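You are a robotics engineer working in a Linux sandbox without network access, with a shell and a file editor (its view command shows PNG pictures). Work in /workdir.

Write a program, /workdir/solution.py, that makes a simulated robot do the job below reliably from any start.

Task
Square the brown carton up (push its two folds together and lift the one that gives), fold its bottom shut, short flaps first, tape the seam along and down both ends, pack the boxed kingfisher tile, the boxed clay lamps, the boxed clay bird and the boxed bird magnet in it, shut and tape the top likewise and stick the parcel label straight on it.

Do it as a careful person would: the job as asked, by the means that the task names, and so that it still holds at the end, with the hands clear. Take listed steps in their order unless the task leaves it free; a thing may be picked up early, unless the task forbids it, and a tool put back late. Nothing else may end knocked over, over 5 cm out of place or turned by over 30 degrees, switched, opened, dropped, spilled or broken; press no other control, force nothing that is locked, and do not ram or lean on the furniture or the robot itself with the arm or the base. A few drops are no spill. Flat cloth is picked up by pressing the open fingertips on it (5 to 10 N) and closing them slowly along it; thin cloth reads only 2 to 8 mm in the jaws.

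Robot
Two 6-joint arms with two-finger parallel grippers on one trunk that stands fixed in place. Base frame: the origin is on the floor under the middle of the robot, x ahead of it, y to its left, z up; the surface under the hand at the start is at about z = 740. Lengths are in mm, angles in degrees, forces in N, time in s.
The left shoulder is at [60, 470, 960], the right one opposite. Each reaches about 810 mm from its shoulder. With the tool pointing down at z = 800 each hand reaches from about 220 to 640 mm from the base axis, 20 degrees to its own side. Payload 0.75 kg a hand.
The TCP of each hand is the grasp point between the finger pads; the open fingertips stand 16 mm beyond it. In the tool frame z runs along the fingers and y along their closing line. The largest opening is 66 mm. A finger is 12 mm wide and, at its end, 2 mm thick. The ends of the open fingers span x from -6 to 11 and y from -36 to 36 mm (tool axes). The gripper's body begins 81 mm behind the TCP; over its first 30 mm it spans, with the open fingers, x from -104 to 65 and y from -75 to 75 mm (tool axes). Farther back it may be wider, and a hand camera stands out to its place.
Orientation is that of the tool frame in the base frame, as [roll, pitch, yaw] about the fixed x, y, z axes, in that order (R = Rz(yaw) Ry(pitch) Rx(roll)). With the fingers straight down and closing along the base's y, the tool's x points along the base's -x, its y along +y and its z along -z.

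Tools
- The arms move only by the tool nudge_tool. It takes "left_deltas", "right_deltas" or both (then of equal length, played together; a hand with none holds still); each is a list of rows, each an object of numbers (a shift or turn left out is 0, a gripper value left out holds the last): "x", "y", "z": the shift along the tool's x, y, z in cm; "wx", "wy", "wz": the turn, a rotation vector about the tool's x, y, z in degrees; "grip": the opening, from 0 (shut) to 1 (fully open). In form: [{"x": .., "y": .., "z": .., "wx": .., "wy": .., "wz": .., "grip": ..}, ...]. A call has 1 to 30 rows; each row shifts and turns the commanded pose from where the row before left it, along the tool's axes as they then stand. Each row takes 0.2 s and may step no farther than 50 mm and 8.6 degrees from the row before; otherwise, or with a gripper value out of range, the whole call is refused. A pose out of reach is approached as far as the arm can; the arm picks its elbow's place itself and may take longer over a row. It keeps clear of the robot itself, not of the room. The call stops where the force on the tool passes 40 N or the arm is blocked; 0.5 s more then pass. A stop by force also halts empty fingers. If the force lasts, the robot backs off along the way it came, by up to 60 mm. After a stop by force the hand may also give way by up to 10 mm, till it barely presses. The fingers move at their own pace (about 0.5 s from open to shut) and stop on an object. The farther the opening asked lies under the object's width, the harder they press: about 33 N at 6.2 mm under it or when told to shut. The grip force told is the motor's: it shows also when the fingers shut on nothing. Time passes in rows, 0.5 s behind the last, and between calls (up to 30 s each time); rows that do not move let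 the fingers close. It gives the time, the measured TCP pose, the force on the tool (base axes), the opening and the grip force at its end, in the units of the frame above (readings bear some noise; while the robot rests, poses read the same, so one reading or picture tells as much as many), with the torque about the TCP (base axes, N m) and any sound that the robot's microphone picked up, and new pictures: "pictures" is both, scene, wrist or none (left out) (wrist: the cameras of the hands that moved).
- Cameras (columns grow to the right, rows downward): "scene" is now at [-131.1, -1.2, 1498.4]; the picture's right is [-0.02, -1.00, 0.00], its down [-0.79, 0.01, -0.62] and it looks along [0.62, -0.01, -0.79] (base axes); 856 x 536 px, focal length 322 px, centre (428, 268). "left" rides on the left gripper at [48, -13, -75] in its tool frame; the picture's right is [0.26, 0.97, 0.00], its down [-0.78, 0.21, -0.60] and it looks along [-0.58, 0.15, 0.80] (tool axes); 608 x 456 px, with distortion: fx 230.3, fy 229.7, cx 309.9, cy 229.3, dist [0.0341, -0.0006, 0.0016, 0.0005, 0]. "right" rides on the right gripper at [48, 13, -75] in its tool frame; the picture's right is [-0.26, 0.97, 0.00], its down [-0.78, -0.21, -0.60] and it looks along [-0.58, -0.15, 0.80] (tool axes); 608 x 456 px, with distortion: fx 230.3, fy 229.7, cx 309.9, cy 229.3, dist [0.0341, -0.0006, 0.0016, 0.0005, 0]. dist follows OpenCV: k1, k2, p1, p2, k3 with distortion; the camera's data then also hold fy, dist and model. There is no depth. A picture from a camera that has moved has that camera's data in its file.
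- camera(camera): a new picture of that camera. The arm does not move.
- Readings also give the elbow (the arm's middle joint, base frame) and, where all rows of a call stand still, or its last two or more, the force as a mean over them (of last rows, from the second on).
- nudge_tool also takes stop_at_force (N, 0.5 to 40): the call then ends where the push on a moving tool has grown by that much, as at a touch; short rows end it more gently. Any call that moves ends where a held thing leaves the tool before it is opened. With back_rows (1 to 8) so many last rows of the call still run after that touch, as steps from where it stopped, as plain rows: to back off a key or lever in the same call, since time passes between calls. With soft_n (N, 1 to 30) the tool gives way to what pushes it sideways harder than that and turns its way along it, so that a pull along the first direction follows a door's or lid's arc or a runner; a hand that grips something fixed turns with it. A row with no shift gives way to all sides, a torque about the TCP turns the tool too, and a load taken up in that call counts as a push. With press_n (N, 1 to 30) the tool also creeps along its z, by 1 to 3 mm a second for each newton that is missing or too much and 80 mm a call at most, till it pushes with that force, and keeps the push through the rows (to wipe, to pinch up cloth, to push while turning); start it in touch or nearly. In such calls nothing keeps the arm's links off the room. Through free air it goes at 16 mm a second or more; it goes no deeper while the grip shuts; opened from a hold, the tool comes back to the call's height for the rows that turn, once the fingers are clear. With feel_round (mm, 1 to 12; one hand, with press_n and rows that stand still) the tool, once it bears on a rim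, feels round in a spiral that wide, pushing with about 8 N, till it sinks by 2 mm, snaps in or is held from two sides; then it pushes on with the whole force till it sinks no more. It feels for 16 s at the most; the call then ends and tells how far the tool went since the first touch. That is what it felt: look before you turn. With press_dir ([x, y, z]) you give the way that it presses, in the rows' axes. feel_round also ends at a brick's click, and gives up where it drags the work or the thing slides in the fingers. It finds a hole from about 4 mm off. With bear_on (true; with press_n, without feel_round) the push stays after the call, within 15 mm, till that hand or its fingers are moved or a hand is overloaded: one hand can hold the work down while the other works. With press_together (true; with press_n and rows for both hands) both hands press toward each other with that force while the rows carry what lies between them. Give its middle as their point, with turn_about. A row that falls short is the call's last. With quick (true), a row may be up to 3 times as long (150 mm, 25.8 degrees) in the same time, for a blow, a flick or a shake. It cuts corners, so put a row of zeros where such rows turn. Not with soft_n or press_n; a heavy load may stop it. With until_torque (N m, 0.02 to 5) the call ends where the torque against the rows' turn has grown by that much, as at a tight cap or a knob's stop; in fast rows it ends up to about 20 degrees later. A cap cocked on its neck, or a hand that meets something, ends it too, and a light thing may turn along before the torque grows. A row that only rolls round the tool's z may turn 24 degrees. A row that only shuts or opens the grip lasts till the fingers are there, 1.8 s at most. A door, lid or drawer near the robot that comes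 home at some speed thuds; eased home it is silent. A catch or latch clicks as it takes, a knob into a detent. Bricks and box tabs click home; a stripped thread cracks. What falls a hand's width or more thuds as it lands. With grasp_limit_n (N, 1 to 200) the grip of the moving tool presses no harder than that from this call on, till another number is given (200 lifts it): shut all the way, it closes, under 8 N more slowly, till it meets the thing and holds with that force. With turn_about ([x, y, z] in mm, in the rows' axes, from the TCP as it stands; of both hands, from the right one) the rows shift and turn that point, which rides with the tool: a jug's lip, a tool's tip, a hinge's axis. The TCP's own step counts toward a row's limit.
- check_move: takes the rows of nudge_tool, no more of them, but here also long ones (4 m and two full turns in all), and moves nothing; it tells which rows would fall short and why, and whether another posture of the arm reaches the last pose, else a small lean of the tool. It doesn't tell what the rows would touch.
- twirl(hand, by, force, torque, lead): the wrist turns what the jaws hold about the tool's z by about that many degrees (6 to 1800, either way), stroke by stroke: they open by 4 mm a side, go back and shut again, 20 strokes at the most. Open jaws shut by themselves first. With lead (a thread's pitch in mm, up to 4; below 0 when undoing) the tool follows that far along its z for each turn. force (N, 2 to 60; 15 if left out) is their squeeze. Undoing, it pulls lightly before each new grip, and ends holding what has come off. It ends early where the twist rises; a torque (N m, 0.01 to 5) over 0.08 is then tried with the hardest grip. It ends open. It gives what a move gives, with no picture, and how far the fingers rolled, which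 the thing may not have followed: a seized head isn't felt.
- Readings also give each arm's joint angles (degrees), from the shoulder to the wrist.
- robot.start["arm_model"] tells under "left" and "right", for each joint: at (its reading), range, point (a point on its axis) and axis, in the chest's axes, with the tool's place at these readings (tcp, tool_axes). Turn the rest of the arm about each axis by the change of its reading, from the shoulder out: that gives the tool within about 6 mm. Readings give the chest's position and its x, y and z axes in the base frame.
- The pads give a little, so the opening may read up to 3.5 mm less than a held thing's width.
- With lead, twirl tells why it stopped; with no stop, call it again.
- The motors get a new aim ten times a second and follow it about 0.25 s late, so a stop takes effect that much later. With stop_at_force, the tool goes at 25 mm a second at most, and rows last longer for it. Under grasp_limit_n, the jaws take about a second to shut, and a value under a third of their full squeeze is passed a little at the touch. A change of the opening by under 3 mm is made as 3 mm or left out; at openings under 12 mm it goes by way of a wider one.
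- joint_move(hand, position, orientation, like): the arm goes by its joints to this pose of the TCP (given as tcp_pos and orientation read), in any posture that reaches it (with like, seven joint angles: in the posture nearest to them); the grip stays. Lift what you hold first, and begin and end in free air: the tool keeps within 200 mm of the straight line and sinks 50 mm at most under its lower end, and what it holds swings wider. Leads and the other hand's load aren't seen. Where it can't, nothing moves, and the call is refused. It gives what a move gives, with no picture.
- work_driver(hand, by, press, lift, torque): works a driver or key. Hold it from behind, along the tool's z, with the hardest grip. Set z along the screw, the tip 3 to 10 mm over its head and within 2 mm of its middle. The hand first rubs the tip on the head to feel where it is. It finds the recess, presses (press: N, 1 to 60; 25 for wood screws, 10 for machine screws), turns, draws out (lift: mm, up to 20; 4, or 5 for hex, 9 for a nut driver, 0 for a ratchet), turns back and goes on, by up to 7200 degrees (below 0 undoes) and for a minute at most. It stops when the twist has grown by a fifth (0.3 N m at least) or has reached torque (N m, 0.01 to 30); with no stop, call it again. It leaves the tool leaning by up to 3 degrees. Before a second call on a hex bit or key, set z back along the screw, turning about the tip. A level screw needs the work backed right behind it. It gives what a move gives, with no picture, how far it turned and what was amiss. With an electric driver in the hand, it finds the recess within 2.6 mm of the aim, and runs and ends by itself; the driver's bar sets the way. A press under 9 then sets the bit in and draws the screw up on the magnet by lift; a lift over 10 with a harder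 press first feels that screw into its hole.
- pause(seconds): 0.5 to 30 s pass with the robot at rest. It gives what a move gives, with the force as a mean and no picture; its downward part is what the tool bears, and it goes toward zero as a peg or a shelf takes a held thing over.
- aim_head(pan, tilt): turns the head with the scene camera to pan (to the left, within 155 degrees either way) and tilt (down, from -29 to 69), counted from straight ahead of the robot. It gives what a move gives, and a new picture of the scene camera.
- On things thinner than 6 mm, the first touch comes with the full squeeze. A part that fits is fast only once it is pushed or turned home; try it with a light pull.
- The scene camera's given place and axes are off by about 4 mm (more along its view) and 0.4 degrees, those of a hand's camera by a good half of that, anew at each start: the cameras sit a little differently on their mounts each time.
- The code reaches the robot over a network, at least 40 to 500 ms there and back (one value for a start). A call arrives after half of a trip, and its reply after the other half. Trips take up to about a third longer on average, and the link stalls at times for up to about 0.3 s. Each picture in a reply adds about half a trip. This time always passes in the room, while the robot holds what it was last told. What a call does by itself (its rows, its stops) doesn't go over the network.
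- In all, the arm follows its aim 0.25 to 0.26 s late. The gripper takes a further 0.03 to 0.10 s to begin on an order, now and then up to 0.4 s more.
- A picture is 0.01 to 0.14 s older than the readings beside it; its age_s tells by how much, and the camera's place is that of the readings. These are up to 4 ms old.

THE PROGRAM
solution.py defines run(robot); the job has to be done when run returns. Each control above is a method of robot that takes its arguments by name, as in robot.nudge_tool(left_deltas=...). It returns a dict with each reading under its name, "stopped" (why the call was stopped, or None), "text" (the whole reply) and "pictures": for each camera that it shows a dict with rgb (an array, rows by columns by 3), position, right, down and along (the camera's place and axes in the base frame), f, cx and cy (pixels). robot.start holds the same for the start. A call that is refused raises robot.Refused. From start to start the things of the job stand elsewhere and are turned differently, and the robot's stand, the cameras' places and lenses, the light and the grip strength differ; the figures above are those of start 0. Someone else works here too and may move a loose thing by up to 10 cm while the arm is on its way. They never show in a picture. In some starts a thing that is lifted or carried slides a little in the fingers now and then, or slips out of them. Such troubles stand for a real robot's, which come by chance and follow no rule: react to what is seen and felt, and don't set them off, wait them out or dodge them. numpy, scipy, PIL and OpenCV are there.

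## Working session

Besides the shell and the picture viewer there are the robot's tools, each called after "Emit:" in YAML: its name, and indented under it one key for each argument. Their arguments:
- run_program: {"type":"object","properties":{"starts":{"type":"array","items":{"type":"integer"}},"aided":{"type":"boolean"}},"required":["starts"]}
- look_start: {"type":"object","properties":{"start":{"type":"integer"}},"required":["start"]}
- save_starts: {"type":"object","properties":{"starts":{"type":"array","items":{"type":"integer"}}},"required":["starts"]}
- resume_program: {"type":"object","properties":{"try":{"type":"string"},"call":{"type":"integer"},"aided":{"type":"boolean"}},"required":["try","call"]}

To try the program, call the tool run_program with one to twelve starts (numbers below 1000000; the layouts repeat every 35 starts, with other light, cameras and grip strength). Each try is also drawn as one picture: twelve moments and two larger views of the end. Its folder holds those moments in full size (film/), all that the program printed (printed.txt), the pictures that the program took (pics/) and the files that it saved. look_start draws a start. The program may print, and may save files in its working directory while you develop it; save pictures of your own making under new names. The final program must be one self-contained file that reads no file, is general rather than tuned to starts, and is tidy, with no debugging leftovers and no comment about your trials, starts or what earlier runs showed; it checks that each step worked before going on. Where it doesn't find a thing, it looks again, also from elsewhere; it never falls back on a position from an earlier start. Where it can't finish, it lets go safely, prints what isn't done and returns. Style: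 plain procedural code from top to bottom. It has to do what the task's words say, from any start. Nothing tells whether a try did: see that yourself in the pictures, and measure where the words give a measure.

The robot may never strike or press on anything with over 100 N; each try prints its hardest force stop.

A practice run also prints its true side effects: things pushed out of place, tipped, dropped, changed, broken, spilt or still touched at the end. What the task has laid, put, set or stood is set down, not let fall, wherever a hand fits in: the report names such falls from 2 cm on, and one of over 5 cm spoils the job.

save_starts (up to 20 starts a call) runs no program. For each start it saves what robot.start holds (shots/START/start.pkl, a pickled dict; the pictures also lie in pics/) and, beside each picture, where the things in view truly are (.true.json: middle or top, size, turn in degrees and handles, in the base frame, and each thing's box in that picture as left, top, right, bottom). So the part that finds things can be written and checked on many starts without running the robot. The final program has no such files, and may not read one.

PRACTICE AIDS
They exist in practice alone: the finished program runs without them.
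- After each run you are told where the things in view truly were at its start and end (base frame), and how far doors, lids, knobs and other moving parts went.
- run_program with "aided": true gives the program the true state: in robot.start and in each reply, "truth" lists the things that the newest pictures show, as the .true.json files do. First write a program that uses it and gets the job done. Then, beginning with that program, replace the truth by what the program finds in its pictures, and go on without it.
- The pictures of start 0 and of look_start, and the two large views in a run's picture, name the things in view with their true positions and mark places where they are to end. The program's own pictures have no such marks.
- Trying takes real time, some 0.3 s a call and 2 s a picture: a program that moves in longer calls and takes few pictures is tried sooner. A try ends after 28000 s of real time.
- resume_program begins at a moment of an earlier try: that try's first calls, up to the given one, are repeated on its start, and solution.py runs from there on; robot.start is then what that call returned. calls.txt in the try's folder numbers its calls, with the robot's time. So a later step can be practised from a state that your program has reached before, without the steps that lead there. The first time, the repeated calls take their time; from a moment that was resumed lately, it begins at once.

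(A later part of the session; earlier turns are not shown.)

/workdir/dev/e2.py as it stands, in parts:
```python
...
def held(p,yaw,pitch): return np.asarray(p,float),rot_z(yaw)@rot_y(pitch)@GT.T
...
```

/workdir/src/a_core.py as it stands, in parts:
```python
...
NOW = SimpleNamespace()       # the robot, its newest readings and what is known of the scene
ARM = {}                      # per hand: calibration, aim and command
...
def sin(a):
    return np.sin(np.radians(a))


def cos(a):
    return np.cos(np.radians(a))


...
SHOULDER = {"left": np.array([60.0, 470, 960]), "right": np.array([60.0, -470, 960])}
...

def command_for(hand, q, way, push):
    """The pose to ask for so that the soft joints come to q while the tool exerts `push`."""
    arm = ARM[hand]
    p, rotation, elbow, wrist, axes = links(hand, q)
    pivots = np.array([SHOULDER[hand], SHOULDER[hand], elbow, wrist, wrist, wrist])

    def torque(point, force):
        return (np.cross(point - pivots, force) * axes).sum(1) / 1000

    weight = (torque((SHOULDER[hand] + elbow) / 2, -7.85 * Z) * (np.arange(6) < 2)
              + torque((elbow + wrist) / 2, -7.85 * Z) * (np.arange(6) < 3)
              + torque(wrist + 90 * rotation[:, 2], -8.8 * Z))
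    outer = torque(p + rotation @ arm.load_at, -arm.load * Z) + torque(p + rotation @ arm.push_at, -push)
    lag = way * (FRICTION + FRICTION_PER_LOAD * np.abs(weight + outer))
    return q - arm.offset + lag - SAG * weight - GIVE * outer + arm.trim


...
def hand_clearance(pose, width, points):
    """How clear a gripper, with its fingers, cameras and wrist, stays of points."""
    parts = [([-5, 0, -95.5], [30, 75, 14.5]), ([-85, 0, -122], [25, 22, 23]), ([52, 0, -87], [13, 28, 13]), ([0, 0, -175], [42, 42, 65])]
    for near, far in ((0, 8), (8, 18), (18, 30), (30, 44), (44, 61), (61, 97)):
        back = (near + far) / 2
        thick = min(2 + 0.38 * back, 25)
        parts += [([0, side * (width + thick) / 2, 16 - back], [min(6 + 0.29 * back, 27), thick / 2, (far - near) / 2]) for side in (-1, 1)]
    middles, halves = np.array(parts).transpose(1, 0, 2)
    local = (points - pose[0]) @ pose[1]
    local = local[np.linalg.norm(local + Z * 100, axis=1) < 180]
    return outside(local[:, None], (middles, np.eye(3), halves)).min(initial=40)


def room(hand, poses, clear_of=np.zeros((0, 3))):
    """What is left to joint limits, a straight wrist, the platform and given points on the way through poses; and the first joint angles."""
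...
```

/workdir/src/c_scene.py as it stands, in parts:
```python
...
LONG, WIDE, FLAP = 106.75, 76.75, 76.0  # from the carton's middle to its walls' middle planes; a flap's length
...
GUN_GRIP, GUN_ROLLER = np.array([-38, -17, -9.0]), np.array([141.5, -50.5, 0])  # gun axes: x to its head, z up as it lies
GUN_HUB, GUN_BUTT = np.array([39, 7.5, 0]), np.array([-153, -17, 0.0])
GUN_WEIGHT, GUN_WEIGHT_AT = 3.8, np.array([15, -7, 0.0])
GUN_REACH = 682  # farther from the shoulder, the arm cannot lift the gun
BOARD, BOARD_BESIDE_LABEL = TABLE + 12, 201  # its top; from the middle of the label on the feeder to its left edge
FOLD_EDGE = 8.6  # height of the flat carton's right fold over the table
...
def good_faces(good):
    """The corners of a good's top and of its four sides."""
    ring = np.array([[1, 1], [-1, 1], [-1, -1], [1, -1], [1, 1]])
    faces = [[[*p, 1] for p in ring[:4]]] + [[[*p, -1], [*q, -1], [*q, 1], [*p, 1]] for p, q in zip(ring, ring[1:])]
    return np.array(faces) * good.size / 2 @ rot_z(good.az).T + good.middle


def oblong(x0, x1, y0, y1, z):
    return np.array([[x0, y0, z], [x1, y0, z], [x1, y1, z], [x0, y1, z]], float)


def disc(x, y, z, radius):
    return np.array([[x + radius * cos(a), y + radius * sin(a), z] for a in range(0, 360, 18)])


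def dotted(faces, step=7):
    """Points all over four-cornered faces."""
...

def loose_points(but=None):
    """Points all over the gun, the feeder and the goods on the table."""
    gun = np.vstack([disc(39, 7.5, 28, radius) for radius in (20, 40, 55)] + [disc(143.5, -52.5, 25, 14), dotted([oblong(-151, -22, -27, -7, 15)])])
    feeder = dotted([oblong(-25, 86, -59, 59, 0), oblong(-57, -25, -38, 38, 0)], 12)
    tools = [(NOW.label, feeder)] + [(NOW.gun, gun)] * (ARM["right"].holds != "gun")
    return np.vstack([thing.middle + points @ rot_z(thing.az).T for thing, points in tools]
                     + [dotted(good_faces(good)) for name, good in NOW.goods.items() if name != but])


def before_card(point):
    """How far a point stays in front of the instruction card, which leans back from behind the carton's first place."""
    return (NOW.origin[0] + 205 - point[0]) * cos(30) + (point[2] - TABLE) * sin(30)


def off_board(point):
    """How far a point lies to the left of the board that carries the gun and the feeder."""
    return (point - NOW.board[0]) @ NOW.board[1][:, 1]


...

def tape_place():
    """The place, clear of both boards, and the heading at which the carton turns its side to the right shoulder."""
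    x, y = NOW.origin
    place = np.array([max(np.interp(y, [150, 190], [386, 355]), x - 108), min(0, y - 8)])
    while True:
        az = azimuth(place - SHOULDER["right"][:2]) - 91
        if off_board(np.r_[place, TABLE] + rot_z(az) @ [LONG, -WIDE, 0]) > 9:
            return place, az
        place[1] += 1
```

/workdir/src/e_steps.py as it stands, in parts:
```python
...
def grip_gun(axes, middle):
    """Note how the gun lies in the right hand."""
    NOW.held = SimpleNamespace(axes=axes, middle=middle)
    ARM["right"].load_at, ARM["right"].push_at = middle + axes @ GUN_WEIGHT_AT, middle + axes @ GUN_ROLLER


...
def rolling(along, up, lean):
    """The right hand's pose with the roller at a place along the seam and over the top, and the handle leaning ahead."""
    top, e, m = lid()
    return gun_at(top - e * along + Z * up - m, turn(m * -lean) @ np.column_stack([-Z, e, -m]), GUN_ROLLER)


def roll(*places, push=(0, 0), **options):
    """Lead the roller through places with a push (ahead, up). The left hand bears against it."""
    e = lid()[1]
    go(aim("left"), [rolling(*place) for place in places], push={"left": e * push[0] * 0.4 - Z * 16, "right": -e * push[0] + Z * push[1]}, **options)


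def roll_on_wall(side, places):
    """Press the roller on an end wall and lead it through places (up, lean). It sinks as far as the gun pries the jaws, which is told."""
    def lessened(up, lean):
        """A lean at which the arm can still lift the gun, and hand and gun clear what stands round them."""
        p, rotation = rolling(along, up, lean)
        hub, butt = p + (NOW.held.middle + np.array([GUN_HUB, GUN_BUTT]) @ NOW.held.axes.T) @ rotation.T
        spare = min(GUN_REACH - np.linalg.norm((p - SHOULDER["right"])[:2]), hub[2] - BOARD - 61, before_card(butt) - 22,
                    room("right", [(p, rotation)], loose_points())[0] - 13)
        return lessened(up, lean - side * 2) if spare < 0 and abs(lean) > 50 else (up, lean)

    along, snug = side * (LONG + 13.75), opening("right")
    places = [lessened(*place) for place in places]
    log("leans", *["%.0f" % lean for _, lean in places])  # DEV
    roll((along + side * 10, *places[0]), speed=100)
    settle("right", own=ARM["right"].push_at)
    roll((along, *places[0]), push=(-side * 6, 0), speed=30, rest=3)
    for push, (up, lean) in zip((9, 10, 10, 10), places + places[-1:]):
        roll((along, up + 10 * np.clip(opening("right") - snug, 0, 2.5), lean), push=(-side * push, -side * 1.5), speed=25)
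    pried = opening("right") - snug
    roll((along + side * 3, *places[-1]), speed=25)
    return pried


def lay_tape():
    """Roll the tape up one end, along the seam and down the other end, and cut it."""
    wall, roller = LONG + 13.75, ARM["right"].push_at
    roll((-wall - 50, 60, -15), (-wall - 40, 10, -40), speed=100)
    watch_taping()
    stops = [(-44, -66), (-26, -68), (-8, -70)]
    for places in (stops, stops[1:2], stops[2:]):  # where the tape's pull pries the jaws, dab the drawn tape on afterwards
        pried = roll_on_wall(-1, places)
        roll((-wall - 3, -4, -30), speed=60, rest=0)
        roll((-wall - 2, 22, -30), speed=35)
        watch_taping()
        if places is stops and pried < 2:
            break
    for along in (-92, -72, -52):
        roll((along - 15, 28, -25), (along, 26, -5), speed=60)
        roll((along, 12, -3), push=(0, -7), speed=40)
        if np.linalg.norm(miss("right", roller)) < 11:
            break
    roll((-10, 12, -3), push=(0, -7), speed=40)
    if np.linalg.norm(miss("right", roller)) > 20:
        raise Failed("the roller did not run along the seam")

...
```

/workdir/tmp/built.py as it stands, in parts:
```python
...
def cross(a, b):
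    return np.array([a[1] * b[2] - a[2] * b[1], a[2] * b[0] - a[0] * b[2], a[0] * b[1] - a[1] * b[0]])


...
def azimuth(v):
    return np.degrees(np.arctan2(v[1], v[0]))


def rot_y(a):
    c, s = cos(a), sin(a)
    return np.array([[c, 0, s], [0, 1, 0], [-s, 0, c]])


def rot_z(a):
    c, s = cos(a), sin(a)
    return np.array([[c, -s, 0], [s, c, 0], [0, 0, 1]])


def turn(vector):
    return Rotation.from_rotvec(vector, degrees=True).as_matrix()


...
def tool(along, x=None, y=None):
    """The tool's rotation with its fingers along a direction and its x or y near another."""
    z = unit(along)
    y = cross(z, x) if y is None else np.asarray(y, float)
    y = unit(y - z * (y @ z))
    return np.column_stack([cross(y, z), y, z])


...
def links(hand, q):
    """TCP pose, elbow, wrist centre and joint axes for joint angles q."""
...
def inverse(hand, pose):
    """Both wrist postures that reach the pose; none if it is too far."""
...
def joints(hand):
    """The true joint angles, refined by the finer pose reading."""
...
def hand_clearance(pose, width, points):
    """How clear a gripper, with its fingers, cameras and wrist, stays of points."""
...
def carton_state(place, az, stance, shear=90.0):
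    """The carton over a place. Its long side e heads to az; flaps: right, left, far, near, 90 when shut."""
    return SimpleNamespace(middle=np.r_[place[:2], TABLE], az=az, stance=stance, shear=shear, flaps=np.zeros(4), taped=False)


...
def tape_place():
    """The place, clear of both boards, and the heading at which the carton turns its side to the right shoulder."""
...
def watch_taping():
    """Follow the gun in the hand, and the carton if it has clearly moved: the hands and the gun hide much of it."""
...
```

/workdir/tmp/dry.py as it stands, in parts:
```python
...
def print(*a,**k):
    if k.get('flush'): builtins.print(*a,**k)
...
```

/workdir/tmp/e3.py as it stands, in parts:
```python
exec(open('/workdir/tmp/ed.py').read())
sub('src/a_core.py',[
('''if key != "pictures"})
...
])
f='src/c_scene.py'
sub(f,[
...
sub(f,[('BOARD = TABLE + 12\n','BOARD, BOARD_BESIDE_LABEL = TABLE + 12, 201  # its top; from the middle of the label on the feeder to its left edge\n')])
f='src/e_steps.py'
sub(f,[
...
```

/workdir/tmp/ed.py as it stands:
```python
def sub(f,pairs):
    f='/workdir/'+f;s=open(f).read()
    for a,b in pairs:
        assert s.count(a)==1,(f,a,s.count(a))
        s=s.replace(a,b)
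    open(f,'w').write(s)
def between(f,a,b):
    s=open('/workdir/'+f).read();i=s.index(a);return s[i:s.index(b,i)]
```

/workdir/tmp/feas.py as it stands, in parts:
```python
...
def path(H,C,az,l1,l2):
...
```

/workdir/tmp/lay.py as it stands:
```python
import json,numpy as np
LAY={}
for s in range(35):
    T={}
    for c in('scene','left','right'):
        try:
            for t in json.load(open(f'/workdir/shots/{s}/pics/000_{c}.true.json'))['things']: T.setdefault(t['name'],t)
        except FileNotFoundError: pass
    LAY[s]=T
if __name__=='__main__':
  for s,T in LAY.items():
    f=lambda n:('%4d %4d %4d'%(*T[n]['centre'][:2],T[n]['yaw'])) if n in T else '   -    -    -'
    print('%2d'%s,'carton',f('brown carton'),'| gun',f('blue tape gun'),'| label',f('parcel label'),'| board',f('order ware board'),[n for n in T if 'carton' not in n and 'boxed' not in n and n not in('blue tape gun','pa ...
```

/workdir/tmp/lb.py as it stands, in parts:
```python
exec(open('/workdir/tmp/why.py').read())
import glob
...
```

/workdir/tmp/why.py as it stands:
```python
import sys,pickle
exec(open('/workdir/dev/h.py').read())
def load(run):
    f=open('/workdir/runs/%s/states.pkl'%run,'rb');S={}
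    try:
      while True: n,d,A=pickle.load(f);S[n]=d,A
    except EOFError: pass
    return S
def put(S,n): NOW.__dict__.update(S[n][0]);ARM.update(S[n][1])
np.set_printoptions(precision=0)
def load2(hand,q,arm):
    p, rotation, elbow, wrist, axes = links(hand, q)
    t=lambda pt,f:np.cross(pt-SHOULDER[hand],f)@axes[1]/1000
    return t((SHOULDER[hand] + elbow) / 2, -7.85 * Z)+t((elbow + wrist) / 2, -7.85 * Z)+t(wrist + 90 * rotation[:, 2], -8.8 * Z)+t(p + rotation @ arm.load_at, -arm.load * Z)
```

```bash
cd /workdir; cat > tmp/tq2.py <<'E'
import sys
exec(open('/workdir/tmp/why.py').read())
def load2(hand,q,arm):
    p, rotation, elbow, wrist, axes = links(hand, q)
    t=lambda pt,f:np.cross(pt-SHOULDER[hand],f)@axes[1]/1000
    return t((SHOULDER[hand] + elbow) / 2, -7.85 * Z)+t((elbow + wrist) / 2, -7.85 * Z)+t(wrist + 90 * rotation[:, 2], -8.8 * Z)+t(p + rotation @ arm.load_at, -arm.load * Z)
for run in sys.argv[1:]:
    S=load(run);out=[];prev=None
    for n in sorted(S):
        put(S,n);a=ARM['right'];q=joints('right')
        if prev is not None and a.load>3 and (q[1]<prev[1]-3 or a.q[1]<q[1]-2 or 'blocked' in str(NOW.read.get('stopped'))) and load2('right',prev,a)>10.9: out.append('%d:G%.1f dq%.0f lag%.1f'%(n,load2('right',prev,a),q[1]-prev[1],q[1]-a.q[1]))
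        prev=q
    print(run,*out[-7:],sep=' | ')
E
python tmp/tq2.py 084_start94 083_start94 081_start94 081_start75 081_start117 081_start110 081_start87 077_start80; grep -n "53[5-9] \|54[0-3] " runs/077_start80/log.txt | cut -c1-120; python tmp/tp.py 077_start80 532 541
```

```text
084_start94 | 868:G11.2 dq-4 lag0.3 | 872:G11.2 dq-12 lag0.4 | 884:G11.3 dq-14 lag0.4 | 895:G11.4 dq-2 lag0.0
083_start94 | 869:G11.1 dq-4 lag0.2 | 873:G11.2 dq-12 lag0.5 | 888:G11.3 dq-13 lag0.4
081_start94 | 321:G11.2 dq-19 lag0.3 | 699:G11.4 dq-17 lag0.4 | 866:G11.1 dq-4 lag0.2 | 870:G11.2 dq-11 lag0.6 | 1069:G11.3 dq-13 lag0.5
081_start75 | 503:G11.0 dq-17 lag0.5
081_start117
081_start110 | 515:G11.0 dq-19 lag0.4
081_start87
077_start80 | 217:G10.9 dq-16 lag0.5 | 242:G11.5 dq-20 lag0.4 | 540:G11.5 dq-1 lag0.0 | 543:G11.4 dq-1 lag0.0 | 544:G11.1 dq-12 lag-0.2 | 606:G11.2 dq-8 lag0.4 | 635:G11.4 dq-11 lag0.3
86:431 find_good   w 0.61 (0.52) at [541 477] 90 moved [-5 56] -1 magnet err [ 0.2 -1.4] -0.6 tilt 0
88:435 find_good   w 0.59 (0.48) at [541 478] 90 moved [0 1] 0 magnet err [ 0.2 -0.4] -0.6 tilt 0
107:540 MISHAP a move was stopped: stopped in row 6 (right hand): the arm was blocked; the commanded pose is now the mea
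532 aim [-130 -44] is [-129  -1 -47] F [-5 6 -8] g218 T [-125  -1 -44] l-53
533 aim [-130 -44] is [-130  -2 -45] F [-2 4 -8] g218 T [-127  -3 -42] l-54
534 aim [-121 -44] is [-123  -0 -45] F [-11  6 -8] g218 T [-121  -1 -43] l-51
535 aim [-121 -44] is [-123  0 -44] F [-14  5 -8] g220 T [-120  0 -41] l-51
536 aim [-121 -24] is [-120  -1 -30] F [-11  5 -9] g225 T [-121  -1 -37] l-50
537 aim [-121  -1] is [-120  -1 -10] F [-11  5 -9] g225 T [-120  2 -16] l-52
539 aim [-124  -8] is [-122  -1 -10] F [ 3 -5 -1] g225 T [-123  2 -16] l-53
540 aim [-119 -45] is [-119 -12 -45] F [ 2 -3 -3] g225 T [-120 -16 -51] l-48
541 aim [-119 -45] is [-119 -12 -45] F [ 2 -3 -2] g225 T [-121 -15 -52] l-47
```

```bash
cd /workdir; cat tmp/alldry.sh; cat tmp/dry.py | cut -c1-260
```

```text
python3 tmp/dry.py $(seq 0 2 34) > tmp/d0.txt & python3 tmp/dry.py $(seq 1 2 34) > tmp/d1.txt; wait; cat tmp/d0.txt tmp/d1.txt | sed 's/\[[- 0-9.]*\]//2g' | sort -n  | cut -c1-170
# dry run with an ideal fake robot: checks reach of every step on all layouts
import sys;sys.path.insert(0,'/workdir/tmp')
from lay import LAY
import glob
for f in sorted(glob.glob('/workdir/src/*.py')): exec(compile(open(f).read(),f,'exec'))
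import traceback,time
np.set_printoptions(precision=0,suppress=True,linewidth=200)
import os;LIM=int(os.environ.get("LIM",7));W={'left':66,'right':66};LOW={};GM=[0];STEP=['']
def call(name,**k): return {'stopped':None,'text':''}
def joints(h): return ARM[h].q
def opening(h): return W[h]
def force(h): return sleeve()[1]*30*MIRROR[h]*(STEP[0]=='open')
import builtins
def print(*a,**k):
    if k.get('flush'): builtins.print(*a,**k)
def play(paths,grip=None,push=None,**k):
    for h,p in paths.items():
        for q in p:
            v=min(margin(q),abs(q[4]),headroom(h,q),hand_clearance(forward(h,q),0,LP)+4 if STEP[0][:4] in('roll','tape','stan','spla') and not(h=='right' and NOW.gun.middle[1]-40<forward(h,q)[0][1]<NOW.gun.middle[1]+20 and forward(h,q)[0][2]<900) else 99);key=
            if STEP[0][:4]=='tape': GM[0]=max(GM[0],load2(h,q))
            if v<LOW.get(key,(99,))[0]: LOW[key]=(v,q)
        ARM[h].q=p[-1]
    W.update(grip or {});return True
def anchor(h,q): ARM[h].q=q;ARM[h].adrift=False
def jaws(limit=200,**w):
    for h,v in w.items(): W[h]=v or {'stand':3,'tape':22,'labe':0}.get(STEP[0][:5] if STEP[0]=='stand' else STEP[0][:4],0) or (GOODS[list(GOODS)[int(STEP[0][4])]].size[1]-1 if STEP[0][:4]=='pack' else 0)
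for n in('find_flat','find_sleeve','find_carton','find_gun','find_label','find_held_label','find_stood'): globals()[n]=lambda *a,**k:0
find_good=check_packed=lambda n:0
find_held_good=lambda n,g:(list(g),0)
find_flaps=lambda *a:0
def log(*a):
    if a[0][:5]=='table' and a[1:3]!=(20,-35): msg.append(a[1:3])
    if a[0]=='leans' and os.environ.get('LEANS'): msg.append(' '.join(a[1:]))
    if a[0]=='drag': msg.append(a[1])
    if a[0]=='take' and int(a[2].split()[1])<2: msg.append(a[1][-4:]+a[2])
def find_held_gun(t=0): pivot_gun_to(3 if gun_pitch()<30 else 49)
watch_taping=lambda:0
TP=[0]
def taped_parts(): TP[0]+=1;return (TP[0]%2==0 or not os.environ.get('TURN'),True,True)
def load2(hand,q):
    p, rotation, elbow, wrist, axes = links(hand, q);arm=ARM[hand];t=lambda pt,f:cross(pt-SHOULDER[hand],f)@axes[1]/1000
    return t((SHOULDER[hand] + elbow) / 2, -7.85 * Z)+t((elbow + wrist) / 2, -7.85 * Z)+t(wrist + 90 * rotation[:, 2], -8.8 * Z)+(t(p + rotation @ arm.load_at, -arm.load * Z) if arm.load else 0)
find_packed=find_held_good=lambda n:0
find_held_label=lambda:(0,0)
def _open():
    global where
    w=where
    def fake(h,own=None):
        if own is None: return w(h)
        p=w(h,own);p[2]=max(p[2],TABLE+(0.8 if h=='right' else 3));return p
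    where=fake
    try: open_carton()
    finally: where=w
STEPS=[('open',_open),('stand',lambda:stand_carton(True)),('foldB',fold_flaps),('tapeB',lambda:tape_seam(roll_place())),('roll',turn_over),('splay',open_top)]+[('pack%d'%i,(lambda n:lambda:pack(n))(n)) for i,n in enumerate(GOODS)]+[
 ('foldT',fold_flaps),('tapeT',lambda:tape_seam(work_place())),('label',label_parcel)]
for s in map(int,sys.argv[1:]):
    T=LAY[s];LOW.clear();GM[0]=0;t0=time.time()
    if 'brown carton' not in T: continue
    for h in HANDS: ARM[h]=SimpleNamespace(q=SURVEY[-1].copy(),adrift=False,holds=None,push=np.zeros(3),load=0,push_at=TIP,offset=np.zeros(6))
    t=T['brown carton'];NOW.box=carton_state(t['centre'],t['yaw'],'sleeve',2);NOW.origin=NOW.box.middle[:2].copy();NOW.edge_height,NOW.gun_place,NOW.packed=None,None,{}
    t=T['parcel label'];NOW.label=SimpleNamespace(middle=np.array(t['centre']),az=t['yaw']+90);NOW.board=NOW.label.middle+rot_z(NOW.label.az)@Y*201,rot_z(NOW.label.az);NOW.gun=SimpleNamespace(middle=NOW.label.middle+rot_z(t['yaw']+90)@[0,133,-46],az=t['yaw']+9
    NOW.goods={n:good_state(n,np.r_[T['boxed '+n]['centre'][:2],BOARD],T['boxed '+n]['yaw']) for n in GOODS};msg=[]
    NOW.flaws=[]
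    for n,f in STEPS:
        STEP[0]=n;LP=loose_points()
        try: f()
        except Failed as x:
            tb=[a for a in traceback.extract_tb(x.__traceback__) if 'e_steps' in a.filename][-1];msg.append('FAIL %s %s:%s'%(n,tb.name,[a.name for a in traceback.extract_tb(x.__traceback__)][-4:]))
            for h in HANDS: ARM[h].q=SURVEY[-1].copy()
            if n=='stand': NOW.box=carton_state(work_place(),-90,'bottom up')
            if n[:4]=='roll': NOW.box=carton_state(work_place(),-90,'upright')
            for h in HANDS: ARM[h].holds=None
    print(s,NOW.origin,'G%.1f'%GM[0],msg,' '.join('%s=%.0f%s'%(k,v[0],v[1]) for k,v in LOW.items() if v[0]<LIM),flush=True)
```

```bash
cd /workdir; cat > tmp/gplace.py <<'E'
import sys;sys.path.insert(0,'/workdir/tmp')
from lay import LAY
import glob
for f in sorted(glob.glob('/workdir/src/*.py')): exec(compile(open(f).read(),f,'exec'))
def G(pose):
    Q=[q for q in inverse('right',pose)]
    if not Q: return 99
    q=Q[0];p, rotation, elbow, wrist, axes = links('right', q);arm=ARM['right'];t=lambda pt,f:cross(pt-SHOULDER['right'],f)@axes[1]/1000
    return t((SHOULDER['right'] + elbow) / 2, -7.85 * Z)+t((elbow + wrist) / 2, -7.85 * Z)+t(wrist + 90 * rotation[:, 2], -8.8 * Z)+t(p + rotation @ arm.load_at, -3.8 * Z)
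for h in HANDS: ARM[h]=SimpleNamespace(holds='gun',load=3.8)
axes=rot_y(0)@np.diag([1,-1,-1.]);grip_gun(axes,-axes@np.array([-36,-17,-3.]))
rows=[]
for s,T in LAY.items():
    if 'brown carton' not in T or s>=35: continue
    t=T['brown carton'];NOW.origin=np.array(t['centre'][:2]);t=T['parcel label'];NOW.board=np.array(t['centre'])+rot_z(t['yaw']+90)@Y*201,rot_z(t['yaw']+90)
    place,az=tape_place();o=[]
    w=LONG+13.75
    for st in('upright','bottom up'):
      for d in(0,-4):
        NOW.box=carton_state(place,az+d,st);top=lid()[0];high = max(45, PLATFORM[1] + 93 - top[2])
        l2=min(78, 10.6 + np.degrees(np.arccos((high + 44) / 182.6)))
        o.append('%.1f %.1f %.1f/%.1f %.1f'%(G(rolling(-w,-8,-44)),G(rolling(-w,-8,-50)),G(rolling(-w,-8,-62)),G(rolling(w,-44,l2)),G(rolling(w+40,-40,30))))
    rows.append((NOW.origin[1],s,NOW.origin[0],place.round(),round(az),o))
for r in sorted(rows)[::2]: print(*r[:5],*r[5],sep=' | ')
E
python tmp/gplace.py
```

```text
-9.0 | 6 | 427.0 | [386. -17.] | -37 | 10.4 10.5 10.7/10.4 9.9 | 10.0 10.1 10.3/10.8 10.3 | 10.1 10.2 10.5/10.5 9.7 | 9.7 9.8 10.1/10.9 10.0
2.0 | 8 | 451.0 | [386.  -6.] | -36 | 10.5 10.7 10.9/10.6 10.1 | 10.1 10.3 10.5/10.9 10.5 | 10.3 10.4 10.7/10.7 9.8 | 9.8 10.0 10.2/11.1 10.2
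11.0 | 4 | 415.0 | [386.   0.] | -36 | 10.6 10.7 11.0/10.6 10.2 | 10.2 10.3 10.6/11.0 10.6 | 10.3 10.5 10.7/10.8 9.9 | 9.9 10.1 10.3/11.2 10.3
39.0 | 16 | 472.0 | [386.   0.] | -36 | 10.6 10.7 11.0/10.6 10.2 | 10.2 10.3 10.6/11.0 10.6 | 10.3 10.5 10.7/10.8 9.9 | 9.9 10.1 10.3/11.2 10.3
39.0 | 33 | 463.0 | [386.   0.] | -36 | 10.6 10.7 11.0/10.6 10.2 | 10.2 10.3 10.6/11.0 10.6 | 10.3 10.5 10.7/10.8 9.9 | 9.9 10.1 10.3/11.2 10.3
53.0 | 29 | 470.0 | [386.   0.] | -36 | 10.6 10.7 11.0/10.6 10.2 | 10.2 10.3 10.6/11.0 10.6 | 10.3 10.5 10.7/10.8 9.9 | 9.9 10.1 10.3/11.2 10.3
56.0 | 31 | 483.0 | [386.   0.] | -36 | 10.6 10.7 11.0/10.6 10.2 | 10.2 10.3 10.6/11.0 10.6 | 10.3 10.5 10.7/10.8 9.9 | 9.9 10.1 10.3/11.2 10.3
60.0 | 22 | 470.0 | [386.   0.] | -36 | 10.6 10.7 11.0/10.6 10.2 | 10.2 10.3 10.6/11.0 10.6 | 10.3 10.5 10.7/10.8 9.9 | 9.9 10.1 10.3/11.2 10.3
70.0 | 12 | 484.0 | [386.   0.] | -36 | 10.6 10.7 11.0/10.6 10.2 | 10.2 10.3 10.6/11.0 10.6 | 10.3 10.5 10.7/10.8 9.9 | 9.9 10.1 10.3/11.2 10.3
88.0 | 32 | 454.0 | [386.   0.] | -36 | 10.6 10.7 11.0/10.6 10.2 | 10.2 10.3 10.6/11.0 10.6 | 10.3 10.5 10.7/10.8 9.9 | 9.9 10.1 10.3/11.2 10.3
98.0 | 7 | 479.0 | [386.   0.] | -36 | 10.6 10.7 11.0/10.6 10.2 | 10.2 10.3 10.6/11.0 10.6 | 10.3 10.5 10.7/10.8 9.9 | 9.9 10.1 10.3/11.2 10.3
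105.0 | 24 | 399.0 | [386.   0.] | -36 | 10.6 10.7 11.0/10.6 10.2 | 10.2 10.3 10.6/11.0 10.6 | 10.3 10.5 10.7/10.8 9.9 | 9.9 10.1 10.3/11.2 10.3
110.0 | 9 | 420.0 | [386.   0.] | -36 | 10.6 10.7 11.0/10.6 10.2 | 10.2 10.3 10.6/11.0 10.6 | 10.3 10.5 10.7/10.8 9.9 | 9.9 10.1 10.3/11.2 10.3
166.0 | 25 | 416.0 | [374.   4.] | -34 | 10.5 10.7 10.9/10.6 10.1 | 10.1 10.3 10.5/10.9 10.5 | 10.3 10.4 10.7/10.7 9.9 | 9.8 10.0 10.2/11.1 10.2
169.0 | 34 | 449.0 | [371.   0.] | -35 | 10.5 10.6 10.8/10.5 10.0 | 10.1 10.2 10.4/10.9 10.4 | 10.2 10.3 10.6/10.6 9.8 | 9.8 9.9 10.2/11.0 10.2
181.0 | 18 | 454.0 | [362.   5.] | -33 | 10.4 10.6 10.8/10.5 10.0 | 10.0 10.2 10.4/10.8 10.4 | 10.2 10.3 10.6/10.6 9.8 | 9.7 9.9 10.2/11.0 10.1
204.0 | 30 | 466.0 | [358.  61.] | -30 | 11.3 11.4 11.6/11.3 10.9 | 10.9 11.0 11.2/11.7 11.3 | 11.0 11.2 11.4/11.4 10.7 | 10.6 10.7 11.0/11.9 11.1
```

```bash
cd /workdir; python - <<'E'
exec(open('tmp/ed.py').read())
sub('src/a_core.py',[(between('src/a_core.py','def command_for(','    lag = way *'),
'''def torques(hand, q, push):
    """What the arm's own weight asks of each joint, and what its load and a push do, in N m."""
    arm = ARM[hand]
    p, rotation, elbow, wrist, axes = links(hand, q)
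    pivots = np.array([SHOULDER[hand], SHOULDER[hand], elbow, wrist, wrist, wrist])

    def torque(point, force):
        return (np.cross(point - pivots, force) * axes).sum(1) / 1000

    weight = (torque((SHOULDER[hand] + elbow) / 2, -7.85 * Z) * (np.arange(6) < 2)
              + torque((elbow + wrist) / 2, -7.85 * Z) * (np.arange(6) < 3)
              + torque(wrist + 90 * rotation[:, 2], -8.8 * Z))
    return weight, torque(p + rotation @ arm.load_at, -arm.load * Z) + torque(p + rotation @ arm.push_at, -push)


def command_for(hand, q, way, push):
    """The pose to ask for so that the soft joints come to q while the tool exerts `push`."""
    arm, (weight, outer) = ARM[hand], torques(hand, q, push)
''')])
sub('src/c_scene.py',[('GUN_REACH = 682  # farther from the shoulder, the arm cannot lift the gun\n','SHOULDER_LOAD = {-1: 11.05, 1: 11.6}  # N m that it still lifts: against the tape\'s pull at the first end, freely at the last\n'),
('''[max(np.interp(y, [150, 190], [386, 355]), x - 108), min(0, y - 8)])''','''[max(np.interp(y, [140, 205], [386, 340]), x - 125), min(-25, y - 15)])'''),
('SHOULDER["right"][:2]) - 91','SHOULDER["right"][:2]) - 92.5')])
sub('src/e_steps.py',[(between('src/e_steps.py','def roll_on_wall','    along, snug'),
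'''def roll_on_wall(side, places, pushes=(9, 10, 10, 10)):
    """Press the roller on an end wall and lead it through places (up, lean). Tells how far the gun pried the jaws, by which it sinks."""
    def lessened(up, lean):
        """A lean at which the arm can still lift the gun, and hand and gun clear what stands round them."""
        p, rotation = pose = rolling(along, up, lean)
        hub, butt = p + (NOW.held.middle + np.array([GUN_HUB, GUN_BUTT]) @ NOW.held.axes.T) @ rotation.T
        spare, q = room("right", [pose], loose_points())
        cramped = min(hub[2] - BOARD - 61, before_card(butt) - 22, spare - 13) < 0
        heavy = q is None or sum(torques("right", q, 0 * Z))[1] > SHOULDER_LOAD[side]
        return lessened(up, lean - side * 2) if abs(lean) > 50 and cramped or abs(lean) > 46 and heavy else (up, lean)

'''),
('zip((9, 10, 10, 10), places + places[-1:])','zip(pushes, places + places[-1:])'),
(between('src/e_steps.py','    stops = [(-44, -66)','    for along in (-92, -72, -52)'),
'''    rolled, dabs = ([(-44, -66), (-26, -68), (-8, -70)],), [([(up, -70)], ()) for up in (-24, -5)]
    for stroke in [rolled] + dabs:  # where the tape's pull pries the jaws too far, the drawn tape is dabbed on
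        pried = roll_on_wall(-1, *stroke)
        roll((-wall - 3, -4, -30), speed=60, rest=0)
        roll((-wall - 2, 22, -30), speed=35)
        watch_taping()
        if stroke is rolled and pried < 2:
            break
''')])
E
python tmp/gplace.py | tail -6; LEANS=1 sh tmp/alldry.sh
```

```text
105.0 | 24 | 399.0 | [386. -21.] | -38 | 10.1 10.3 10.5/10.5 10.0 | 9.8 9.9 10.1/10.8 10.4 | 9.9 10.0 10.3/10.6 9.7 | 9.4 9.6 9.8/11.0 10.1
110.0 | 9 | 420.0 | [386. -25.] | -39 | 10.1 10.2 10.5/10.4 10.0 | 9.7 9.8 10.1/10.8 10.3 | 9.8 10.0 10.2/10.6 9.7 | 9.4 9.5 9.8/11.0 10.1
166.0 | 25 | 416.0 | [368.   6.] | -35 | 10.4 10.5 10.7/10.7 10.2 | 10.0 10.1 10.3/11.1 10.6 | 10.1 10.2 10.5/10.8 10.0 | 9.7 9.8 10.1/11.2 10.4
169.0 | 34 | 449.0 | [365.  -9.] | -36 | 10.1 10.3 10.5/10.4 10.0 | 9.7 9.9 10.1/10.8 10.3 | 9.8 10.0 10.3/10.6 9.7 | 9.4 9.6 9.8/11.0 10.1
181.0 | 18 | 454.0 | [357.   7.] | -34 | 10.3 10.4 10.7/10.6 10.1 | 9.9 10.0 10.3/11.0 10.5 | 10.0 10.1 10.4/10.8 9.9 | 9.6 9.7 10.0/11.2 10.3
204.0 | 30 | 466.0 | [341.  62.] | -30 | 11.0 11.1 11.3/11.3 10.9 | 10.6 10.7 10.9/11.7 11.2 | 10.7 10.9 11.1/11.5 10.7 | 10.3 10.4 10.7/11.9 11.0
0 [466.  71.] G11.0 ['-66 -68 -70', '78 78 71', '-50 -56 -62', '71 65 57'] label:r=5
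1 [426. 110.] G11.0 ['l3,0', '-66 -68 -70', '78 78 71', '-50 -56 -62', '71 65 57'] 
2 [426. 198.] G11.7 ['l5,0', 'r5,1', '-50 -52 -54', '76 76 71', '-46 -46 -46', '69 65 57'] label:r=5
3 [482.  99.] G11.0 ['r7,1', '-66 -68 -70', '78 78 71', '-50 -50 -56', '71 65 57'] label:r=5
4 [415.  11.] G11.0 ['l8,0', 'r3,0', '-66 -68 -70', '78 78 71', '-54 -62 -66', '71 65 57'] pack2:l=6 label:r=6
5 [481.  15.] G11.0 [(11, 40), '-66 -68 -70', '78 78 71', '-54 -58 -64', '71 65 57'] 
6 [427.  -9.] G11.0 ['-66 -68 -70', '78 78 71', '-54 -62 -68', '71 65 57'] 
7 [479.  98.] G11.0 ['-66 -68 -70', '78 78 71', '-50 -56 -62', '71 65 57'] pack1:l=7 label:r=5
8 [451.   2.] G11.0 ['r5,0', '-66 -68 -70', '78 78 71', '-54 -62 -70', '71 65 57'] tapeT:r=7
9 [420. 110.] G11.0 ['l4,0', '-66 -68 -70', '78 78 71', '-50 -56 -62', '71 65 57'] 
10 [418. 206.] G11.7 ['l6,0', 'r5,0', (20, 40), '-48 -50 -52', '74 72 71', '-46 -46 -46', '67 65 57'] label:r=5
12 [484.  70.] G11.0 ['-66 -68 -70', '78 78 71', 'tileclear -3', '-50 -56 -62', '71 65 57'] label:r=5
13 [487.  54.] G11.0 ['r1,8', (20, -10), '-66 -68 -70', '78 78 71', '-50 -56 -62', '71 65 57'] label:r=5
14 [476. 155.] G11.4 ['r6,6', '-66 -68 -70', '78 78 71', '-50 -52 -56', '71 65 57'] 
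15 [410.  95.] G11.0 ['l8,0', 'r4,0', '-66 -68 -70', '78 78 71', '-50 -56 -62', '71 65 57'] 
16 [472.  39.] G11.0 ['r0,18', '-66 -68 -70', '78 78 71', '-50 -56 -62', '71 65 57'] label:r=5
17 [426.  57.] G11.0 ['l2,0', (20, 40), '-66 -68 -70', '78 78 71', '-50 -56 -62', '71 65 57'] 
18 [454. 181.] G11.1 ['-66 -68 -70', '78 78 71', '-50 -56 -62', '71 65 57'] 
19 [405.   3.] G11.0 ['-66 -68 -70', '78 78 71', '-54 -60 -64', '71 65 57'] pack1:l=7 pack2:l=6
20 [435.  39.] G11.0 ['r4,0', '-66 -68 -70', '78 78 71', '-50 -56 -62', '71 65 57'] 
21 [484.  43.] G11.0 ['r0,15', (11, 40), '-66 -68 -70', '78 78 71', '-50 -56 -62', '71 65 57'] label:r=5
22 [470.  60.] G11.0 ['r0,9', '-66 -68 -70', '78 78 71', '-50 -56 -62', '71 65 57'] label:r=5
23 [474.  65.] G11.0 ['-66 -68 -70', '78 78 71', '-50 -56 -62', '71 65 57'] label:r=5
24 [399. 105.] G11.0 ['l8,0', 'r0,10', (20, 40), '-66 -68 -70', '78 78 71', '-50 -56 -62', '71 65 57'] label:r=5
25 [416. 166.] G11.2 ['l5,0', '-66 -68 -70', '78 78 71', '-50 -56 -62', '71 65 57'] 
26 [468. 175.] G11.5 ['r14,0', '-64 -68 -70', '78 78 71', '-50 -56 -58', '71 65 57'] roll:r=5
27 [431. 168.] G11.3 ['-66 -68 -70', '78 78 71', '-50 -56 -62', '71 65 57'] label:r=5
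28 [448.  -1.] G11.0 ['r0,9', '-66 -68 -70', '78 78 71', '-54 -62 -68', '71 65 57'] tapeT:r=-3
29 [470.  53.] G11.0 [(20, -10), '-66 -68 -70', '78 78 71', '-50 -56 -62', '71 65 57'] label:r=5
30 [466. 204.] G11.7 ['-46 -48 -52', '74 72 69', '-46 -46 -46', '65 65 57'] stand:r=6
31 [483.  56.] G11.0 ['r5,0', '-66 -68 -70', '78 78 71', '-50 -56 -62', '71 65 57'] label:r=5
32 [454.  88.] G11.0 ['-66 -68 -70', '78 78 71', '-50 -56 -62', '71 65 57'] 
33 [463.  39.] G11.0 ['r1,15', '-66 -68 -70', '78 78 71', '-50 -56 -62', '71 65 57'] label:r=5
34 [449. 169.] G11.0 ['-66 -68 -70', '78 78 71', '-50 -50 -56', '71 65 57'] tapeT:r=2 label:r=5
```

```bash
cd /workdir; cat > tmp/bind.py <<'E'
import sys;sys.path.insert(0,'/workdir/tmp')
from lay import LAY
import glob
for f in sorted(glob.glob('/workdir/src/*.py')): exec(compile(open(f).read(),f,'exec'))
np.set_printoptions(precision=0,suppress=True,linewidth=200)
for h in HANDS: ARM[h]=SimpleNamespace(holds='gun',load=3.8)
axes=rot_y(-3)@np.diag([1,-1,-1.]);grip_gun(axes,-axes@np.array([-36,-17,-3.]))
for s in (23,6,28,34):
    T=LAY[s];t=T['brown carton'];NOW.origin=np.array(t['centre'][:2]);t=T['parcel label'];NOW.board=np.array(t['centre'])+rot_z(t['yaw']+90)@Y*201,rot_z(t['yaw']+90);NOW.label=SimpleNamespace(middle=np.array(t['centre']),az=t['yaw']+90);NOW.goods={}
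    place,az=tape_place();NOW.box=carton_state(place,az,'upright')
    for up,lean in((-44,-50),(-44,-54),(-26,-62),(-8,-70)):
        p,R=pose=rolling(-LONG-13.75,up,lean);hub, butt = p + (NOW.held.middle + np.array([GUN_HUB, GUN_BUTT]) @ NOW.held.axes.T) @ R.T
        sp,q=room('right',[pose],loose_points())
        print(s,place,up,lean,'hub %.0f card %.0f room %.0f'%(hub[2]-BOARD-61,before_card(butt)-22,sp-13),q,'hand %.0f'%hand_clearance(pose,0,loose_points()),NOW.label.middle)
E
python tmp/bind.py; LIM=7 python3 tmp/dry.py 28 34 | cut -c1-250
```

```text
28 [448.  -1.] G11.0 ['r0,9'] tapeT:r=-3[ 13.  50.  91. -49. -60.  97.]
34 [449. 169.] G11.0 [] tapeT:r=2[ 18.  45.  95. -47. -58.  78.] label:r=5[  43.  -36.  147.  126.  -37. -170.]Traceback (most recent call last):
  File "/workdir/tmp/bind.py", line 13, in <module>
    sp,q=room('right',[pose],loose_points())
                             ~~~~~~~~~~~~^^
  File "/workdir/src/c_scene.py", line 88, in loose_points
    tools = [(NOW.label, feeder)] + [(NOW.gun, gun)] * (ARM["right"].holds != "gun")
                                      ^^^^^^^
AttributeError: 'types.SimpleNamespace' object has no attribute 'gun'
```

```bash
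cd /workdir; sed -i 's/NOW.goods={}/NOW.goods={};NOW.gun=NOW.label/' tmp/bind.py; python tmp/bind.py
```

```text
23 [386. -25.] -44 -50 hub 9 card 96 room 1 [ 15.  45.  97. -47. -59.  77.] hand 10 [ 468. -424.  827.]
23 [386. -25.] -44 -54 hub 1 card 80 room -8 [ 14.  47.  95. -47. -60.  81.] hand 1 [ 468. -424.  827.]
23 [386. -25.] -26 -62 hub 2 card 58 room -13 [ 13.  49.  93. -48. -61.  90.] hand -4 [ 468. -424.  827.]
23 [386. -25.] -8 -70 hub 4 card 39 room -18 [ 12.  50.  92. -49. -62.  98.] hand -9 [ 468. -424.  827.]
6 [386. -25.] -44 -50 hub 9 card 55 room 12 [ 15.  45.  97. -47. -59.  77.] hand 40 [ 422. -487.  827.]
6 [386. -25.] -44 -54 hub 1 card 39 room 10 [ 14.  47.  95. -47. -60.  81.] hand 36 [ 422. -487.  827.]
6 [386. -25.] -26 -62 hub 2 card 17 room 8 [ 13.  49.  93. -48. -61.  90.] hand 28 [ 422. -487.  827.]
6 [386. -25.] -8 -70 hub 4 card -2 room 7 [ 12.  50.  92. -49. -62.  98.] hand 18 [ 422. -487.  827.]
28 [386. -25.] -44 -50 hub 9 card 73 room 12 [ 15.  45.  97. -47. -59.  77.] hand 27 [ 486. -475.  827.]
28 [386. -25.] -44 -54 hub 1 card 57 room 10 [ 14.  47.  95. -47. -60.  81.] hand 19 [ 486. -475.  827.]
28 [386. -25.] -26 -62 hub 2 card 36 room 3 [ 13.  49.  93. -48. -61.  90.] hand 12 [ 486. -475.  827.]
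28 [386. -25.] -8 -70 hub 4 card 17 room -4 [ 12.  50.  92. -49. -62.  98.] hand 5 [ 486. -475.  827.]
34 [365.  -9.] -44 -50 hub 9 card 83 room -14 [ 18.  45.  96. -47. -59.  77.] hand -5 [ 477. -339.  827.]
34 [365.  -9.] -44 -54 hub 1 card 67 room -17 [ 17.  47.  95. -47. -60.  81.] hand -8 [ 477. -339.  827.]
34 [365.  -9.] -26 -62 hub 2 card 44 room -17 [ 16.  49.  93. -48. -61.  90.] hand -8 [ 477. -339.  827.]
34 [365.  -9.] -8 -70 hub 4 card 25 room -19 [ 15.  50.  91. -49. -61.  98.] hand -10 [ 477. -339.  827.]
```

```bash
cd /workdir; python - <<'E'
exec(open('tmp/ed.py').read())
sub('src/c_scene.py',[(between('src/c_scene.py','def loose_points','def before_card'),
'''def feeder_points():
    return NOW.label.middle + dotted([oblong(-25, 86, -59, 59, 0), oblong(-57, -25, -38, 38, 0)], 12) @ rot_z(NOW.label.az).T


def loose_points(but=None):
    """Points all over the gun, the feeder and the goods on the table."""
    gun = np.vstack([disc(39, 7.5, 28, radius) for radius in (20, 40, 55)] + [disc(143.5, -52.5, 25, 14), dotted([oblong(-151, -22, -27, -7, 15)])])
    return np.vstack([feeder_points()] + [NOW.gun.middle + gun @ rot_z(NOW.gun.az).T] * (ARM["right"].holds != "gun")
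                     + [dotted(good_faces(good)) for name, good in NOW.goods.items() if name != but])


'''),
(between('src/c_scene.py','def tape_place','        place[1] += 1'),
'''def tape_place():
    """The place near the right shoulder, and the heading side on to it, at which the carton clears the board and the hand the feeder."""
    x, y = NOW.origin
    place = np.array([max(np.interp(y, [140, 205], [386, 340]), x - 125), min(-25, y - 15)])
    while True:
        az, middle = azimuth(place - SHOULDER["right"][:2]) - 92.5, np.r_[place, TABLE]
        e, m, _ = rot_z(az).T
        lowest = at(middle + e * 120 + Z * 60, turn(m * 50) @ tool(m, x=-Z), (GUN_ROLLER - GUN_GRIP) * [1, -1, -1])
        if off_board(middle + e * LONG - m * WIDE) > 9 and hand_clearance(lowest, 22, feeder_points()) > 4:
            return place, az
''')])
E
cat >> tmp/bind.py <<'E'
print('---')
for s,T in LAY.items():
    if 'brown carton' not in T or s>34: continue
    t=T['brown carton'];NOW.origin=np.array(t['centre'][:2]);t=T['parcel label'];NOW.board=np.array(t['centre'])+rot_z(t['yaw']+90)@Y*201,rot_z(t['yaw']+90);NOW.label=SimpleNamespace(middle=np.array(t['centre']),az=t['yaw']+90)
    place,az=tape_place();NOW.box=carton_state(place,az,'upright');print(s,place,'%.0f'%hand_clearance(rolling(-LONG-13.75,-44,-50),22,feeder_points()),end=' | ')
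E
python tmp/bind.py | tail -1; TURN=1 sh tmp/alldry.sh | grep "FAIL\|tape\|G11.[3-9]\|G12"
```

```text
0 [386. -20.] 11 | 1 [386.  -2.] 9 | 2 [345. 107.] 10 | 3 [386. -24.] 2 | 4 [386. -25.] 28 | 5 [386. -25.] 14 | 6 [386. -25.] 40 | 7 [386.   5.] 9 | 8 [386. -25.] 40 | 9 [386. -16.] 9 | 10 [340. 109.] 10 | 12 [386. -17.] 11 | 13 [386. -17.] 11 | 14 [375.  66.] 10 | 15 [386. -11.] 9 | 16 [386. -24.] 10 | 17 [386. -21.] 10 | 18 [357.  31.] 9 | 19 [386. -25.] 40 | 20 [386. -25.] 11 | 21 [386. -25.] 10 | 22 [386. -22.] 9 | 23 [386. -25.] 10 | 24 [386.  26.] 10 | 25 [368.  35.] 9 | 26 [361.  80.] 10 | 27 [366.  32.] 8 | 28 [386. -25.] 27 | 29 [386. -25.] 11 | 30 [341.  73.] 9 | 31 [386. -24.] 11 | 32 [386. -20.] 9 | 33 [386. -25.] 11 | 34 [365.  -3.] -2 | 1 [426. 110.] G11.3 ['l3,0'] 
2 [426. 198.] G12.1 ['l5,0', 'r5,1'] tapeB:r=6 label:r=5
7 [479.  98.] G11.4  pack1:l=7 label:r=5
8 [451.   2.] G11.0 ['r5,0'] tapeT:r=7
10 [418. 206.] G12.1 ['l6,0', 'r5,0', (20, 40)] tapeB:r=6 label:r=5
14 [476. 155.] G11.7 ['r6,6'] 
18 [454. 181.] G11.5  
24 [399. 105.] G11.7 ['l8,0', 'r0,10', (20, 40)] label:r=5
25 [416. 166.] G11.6 ['l5,0'] 
26 [468. 175.] G11.8 ['r14,0'] roll:r=5
27 [431. 168.] G11.6  label:r=5
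28 [448.  -1.] G11.0 ['r0,9'] tapeT:r=-3
30 [466. 204.] G11.7  stand:r=6
```

```bash
cd /workdir; python - <<'E'
exec(open('tmp/ed.py').read())
sub('src/a_core.py',[('([52, 0, -87], [13, 28, 13]), ([0, 0, -175], [42, 42, 65])]\n','([52, 0, -87], [13, 28, 13])]\n    parts += [([0, 0, -175], [45 * cos(a), 45 * sin(a), 65]) for a in (20, 45, 70)]\n')])
sub('src/c_scene.py',[('feeder_points()) > 4:','feeder_points()) > 12:')])
E
python tmp/bind.py | tail -1; LEANS=1 sh tmp/alldry.sh | sed "s/'-66 -68 -70', '78 78 71', //;s/, '71 65 57'//;s/label:r=.//" | cut -c1-120
```

```text
0 [386. -25.] 24 | 1 [386. -25.] 22 | 2 [345.  55.] 21 | 3 [386. -22.] 5 | 4 [386. -25.] 32 | 5 [386. -25.] 27 | 6 [386. -25.] 40 | 7 [386. -25.] 19 | 8 [386. -25.] 40 | 9 [386. -25.] 24 | 10 [340.  61.] 22 | 12 [386. -25.] 24 | 13 [386. -25.] 24 | 14 [375.  23.] 6 | 15 [386. -25.] 22 | 16 [386. -25.] 24 | 17 [386. -25.] 24 | 18 [357.   7.] 17 | 19 [386. -25.] 40 | 20 [386. -25.] 25 | 21 [386. -25.] 24 | 22 [386. -25.] 24 | 23 [386. -25.] 24 | 24 [386. -21.] 23 | 25 [368.   6.] 22 | 26 [361.  27.] 16 | 27 [366.  12.] 22 | 28 [386. -25.] 31 | 29 [386. -25.] 25 | 30 [341.  62.] 22 | 31 [386. -25.] 25 | 32 [386. -25.] 20 | 33 [386. -25.] 24 | 34 [365.   3.] 5 | 0 [466.  71.] G11.0 ['-54 -60 -66'] tapeT:r=1 
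1 [426. 110.] G11.0 ['l3,0', '-54 -60 -66'] tapeT:r=2
2 [426. 198.] G11.7 ['l5,0', 'r5,1', '-50 -52 -54', '76 76 71', '-46 -46 -46', '69 65 57'] 
3 [482.  99.] G11.0 ['r7,1', '-54 -60 -66'] 
4 [415.  11.] G11.0 ['l8,0', 'r3,0', '-54 -62 -66'] pack2:l=6 
5 [481.  15.] G11.0 [(11, 40), '-54 -60 -66'] 
6 [427.  -9.] G11.0 ['-54 -62 -68'] 
7 [479.  98.] G11.0 ['-54 -60 -66'] pack1:l=7 
8 [451.   2.] G11.0 ['r5,0', '-54 -62 -70'] tapeT:r=7
9 [420. 110.] G11.0 ['l4,0', '-54 -60 -66'] 
10 [418. 206.] G11.7 ['l6,0', 'r5,0', (20, 40), '-48 -50 -52', '74 72 71', '-46 -46 -46', '67 65 57'] 
12 [484.  70.] G11.0 ['tileclear -3', '-54 -60 -66'] tapeT:r=0 
13 [487.  54.] G11.0 ['r1,8', (20, -10), '-54 -60 -66'] tapeT:r=1 
14 [476. 155.] G11.5 ['r6,6', '-60 -64 -66', '78 78 71', '-50 -52 -54'] 
15 [410.  95.] G11.0 ['l8,0', 'r4,0', '-54 -60 -64'] tapeT:r=3
16 [472.  39.] G11.0 ['r0,18', '-54 -60 -66'] tapeT:r=-1 
17 [426.  57.] G11.0 ['l2,0', (20, 40), '-54 -60 -66'] 
18 [454. 181.] G11.1 ['-54 -60 -66'] tapeT:r=-1
19 [405.   3.] G11.0 ['-54 -60 -64'] pack1:l=7 pack2:l=6
20 [435.  39.] G11.0 ['r4,0', '-54 -60 -66'] 
21 [484.  43.] G11.0 ['r0,15', (11, 40), '-54 -60 -66'] tapeT:r=-0 
22 [470.  60.] G11.0 ['r0,9', '-54 -60 -66'] tapeT:r=-1 
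23 [474.  65.] G11.0 ['-54 -60 -66'] tapeT:r=0 
24 [399. 105.] G11.0 ['l8,0', 'r0,10', (20, 40), '-54 -58 -62'] tapeT:r=4 
25 [416. 166.] G11.2 ['l5,0', '-54 -60 -66'] tapeT:r=2
26 [468. 175.] G11.5 ['r14,0', '-64 -68 -70', '78 78 71', '-52 -56 -58'] roll:r=5
27 [431. 168.] G11.3 ['-54 -60 -66'] tapeT:r=4 
28 [448.  -1.] G11.0 ['r0,9', '-54 -62 -68'] tapeT:r=-3
29 [470.  53.] G11.0 [(20, -10), '-54 -60 -66'] tapeT:r=0 
30 [466. 204.] G11.7 ['-46 -48 -52', '74 72 69', '-46 -46 -46', '65 65 57'] stand:r=6
31 [483.  56.] G11.0 ['r5,0', '-54 -60 -66'] 
32 [454.  88.] G11.0 ['-54 -60 -66'] 
33 [463.  39.] G11.0 ['r1,15', '-54 -60 -66'] tapeT:r=4 
34 [449. 169.] G11.1 ['-54 -60 -66'] 
```

```bash
cd /workdir; sed -i "s/^def play(paths,grip=None,push=None,\*\*k):/&\n    global LP\n    if STEP[0][:4]=='tape': LP=loose_points()/" tmp/dry.py; python3 tmp/dry.py 3 16 28 34 14 | cut -c1-150
```

```text
3 [482.  99.] G11.0 ['r7,1'] label:r=5[  35.  -40.  149.  132.  -33. -170.]
16 [472.  39.] G11.0 ['r0,18'] label:r=5[  27.  -40.  149.  132.  -32. -170.]
28 [448.  -1.] G11.0 ['r0,9'] 
34 [449. 169.] G11.1 [] label:r=5[  43.  -36.  147.  126.  -37. -170.]
14 [476. 155.] G11.5 ['r6,6'] 
```

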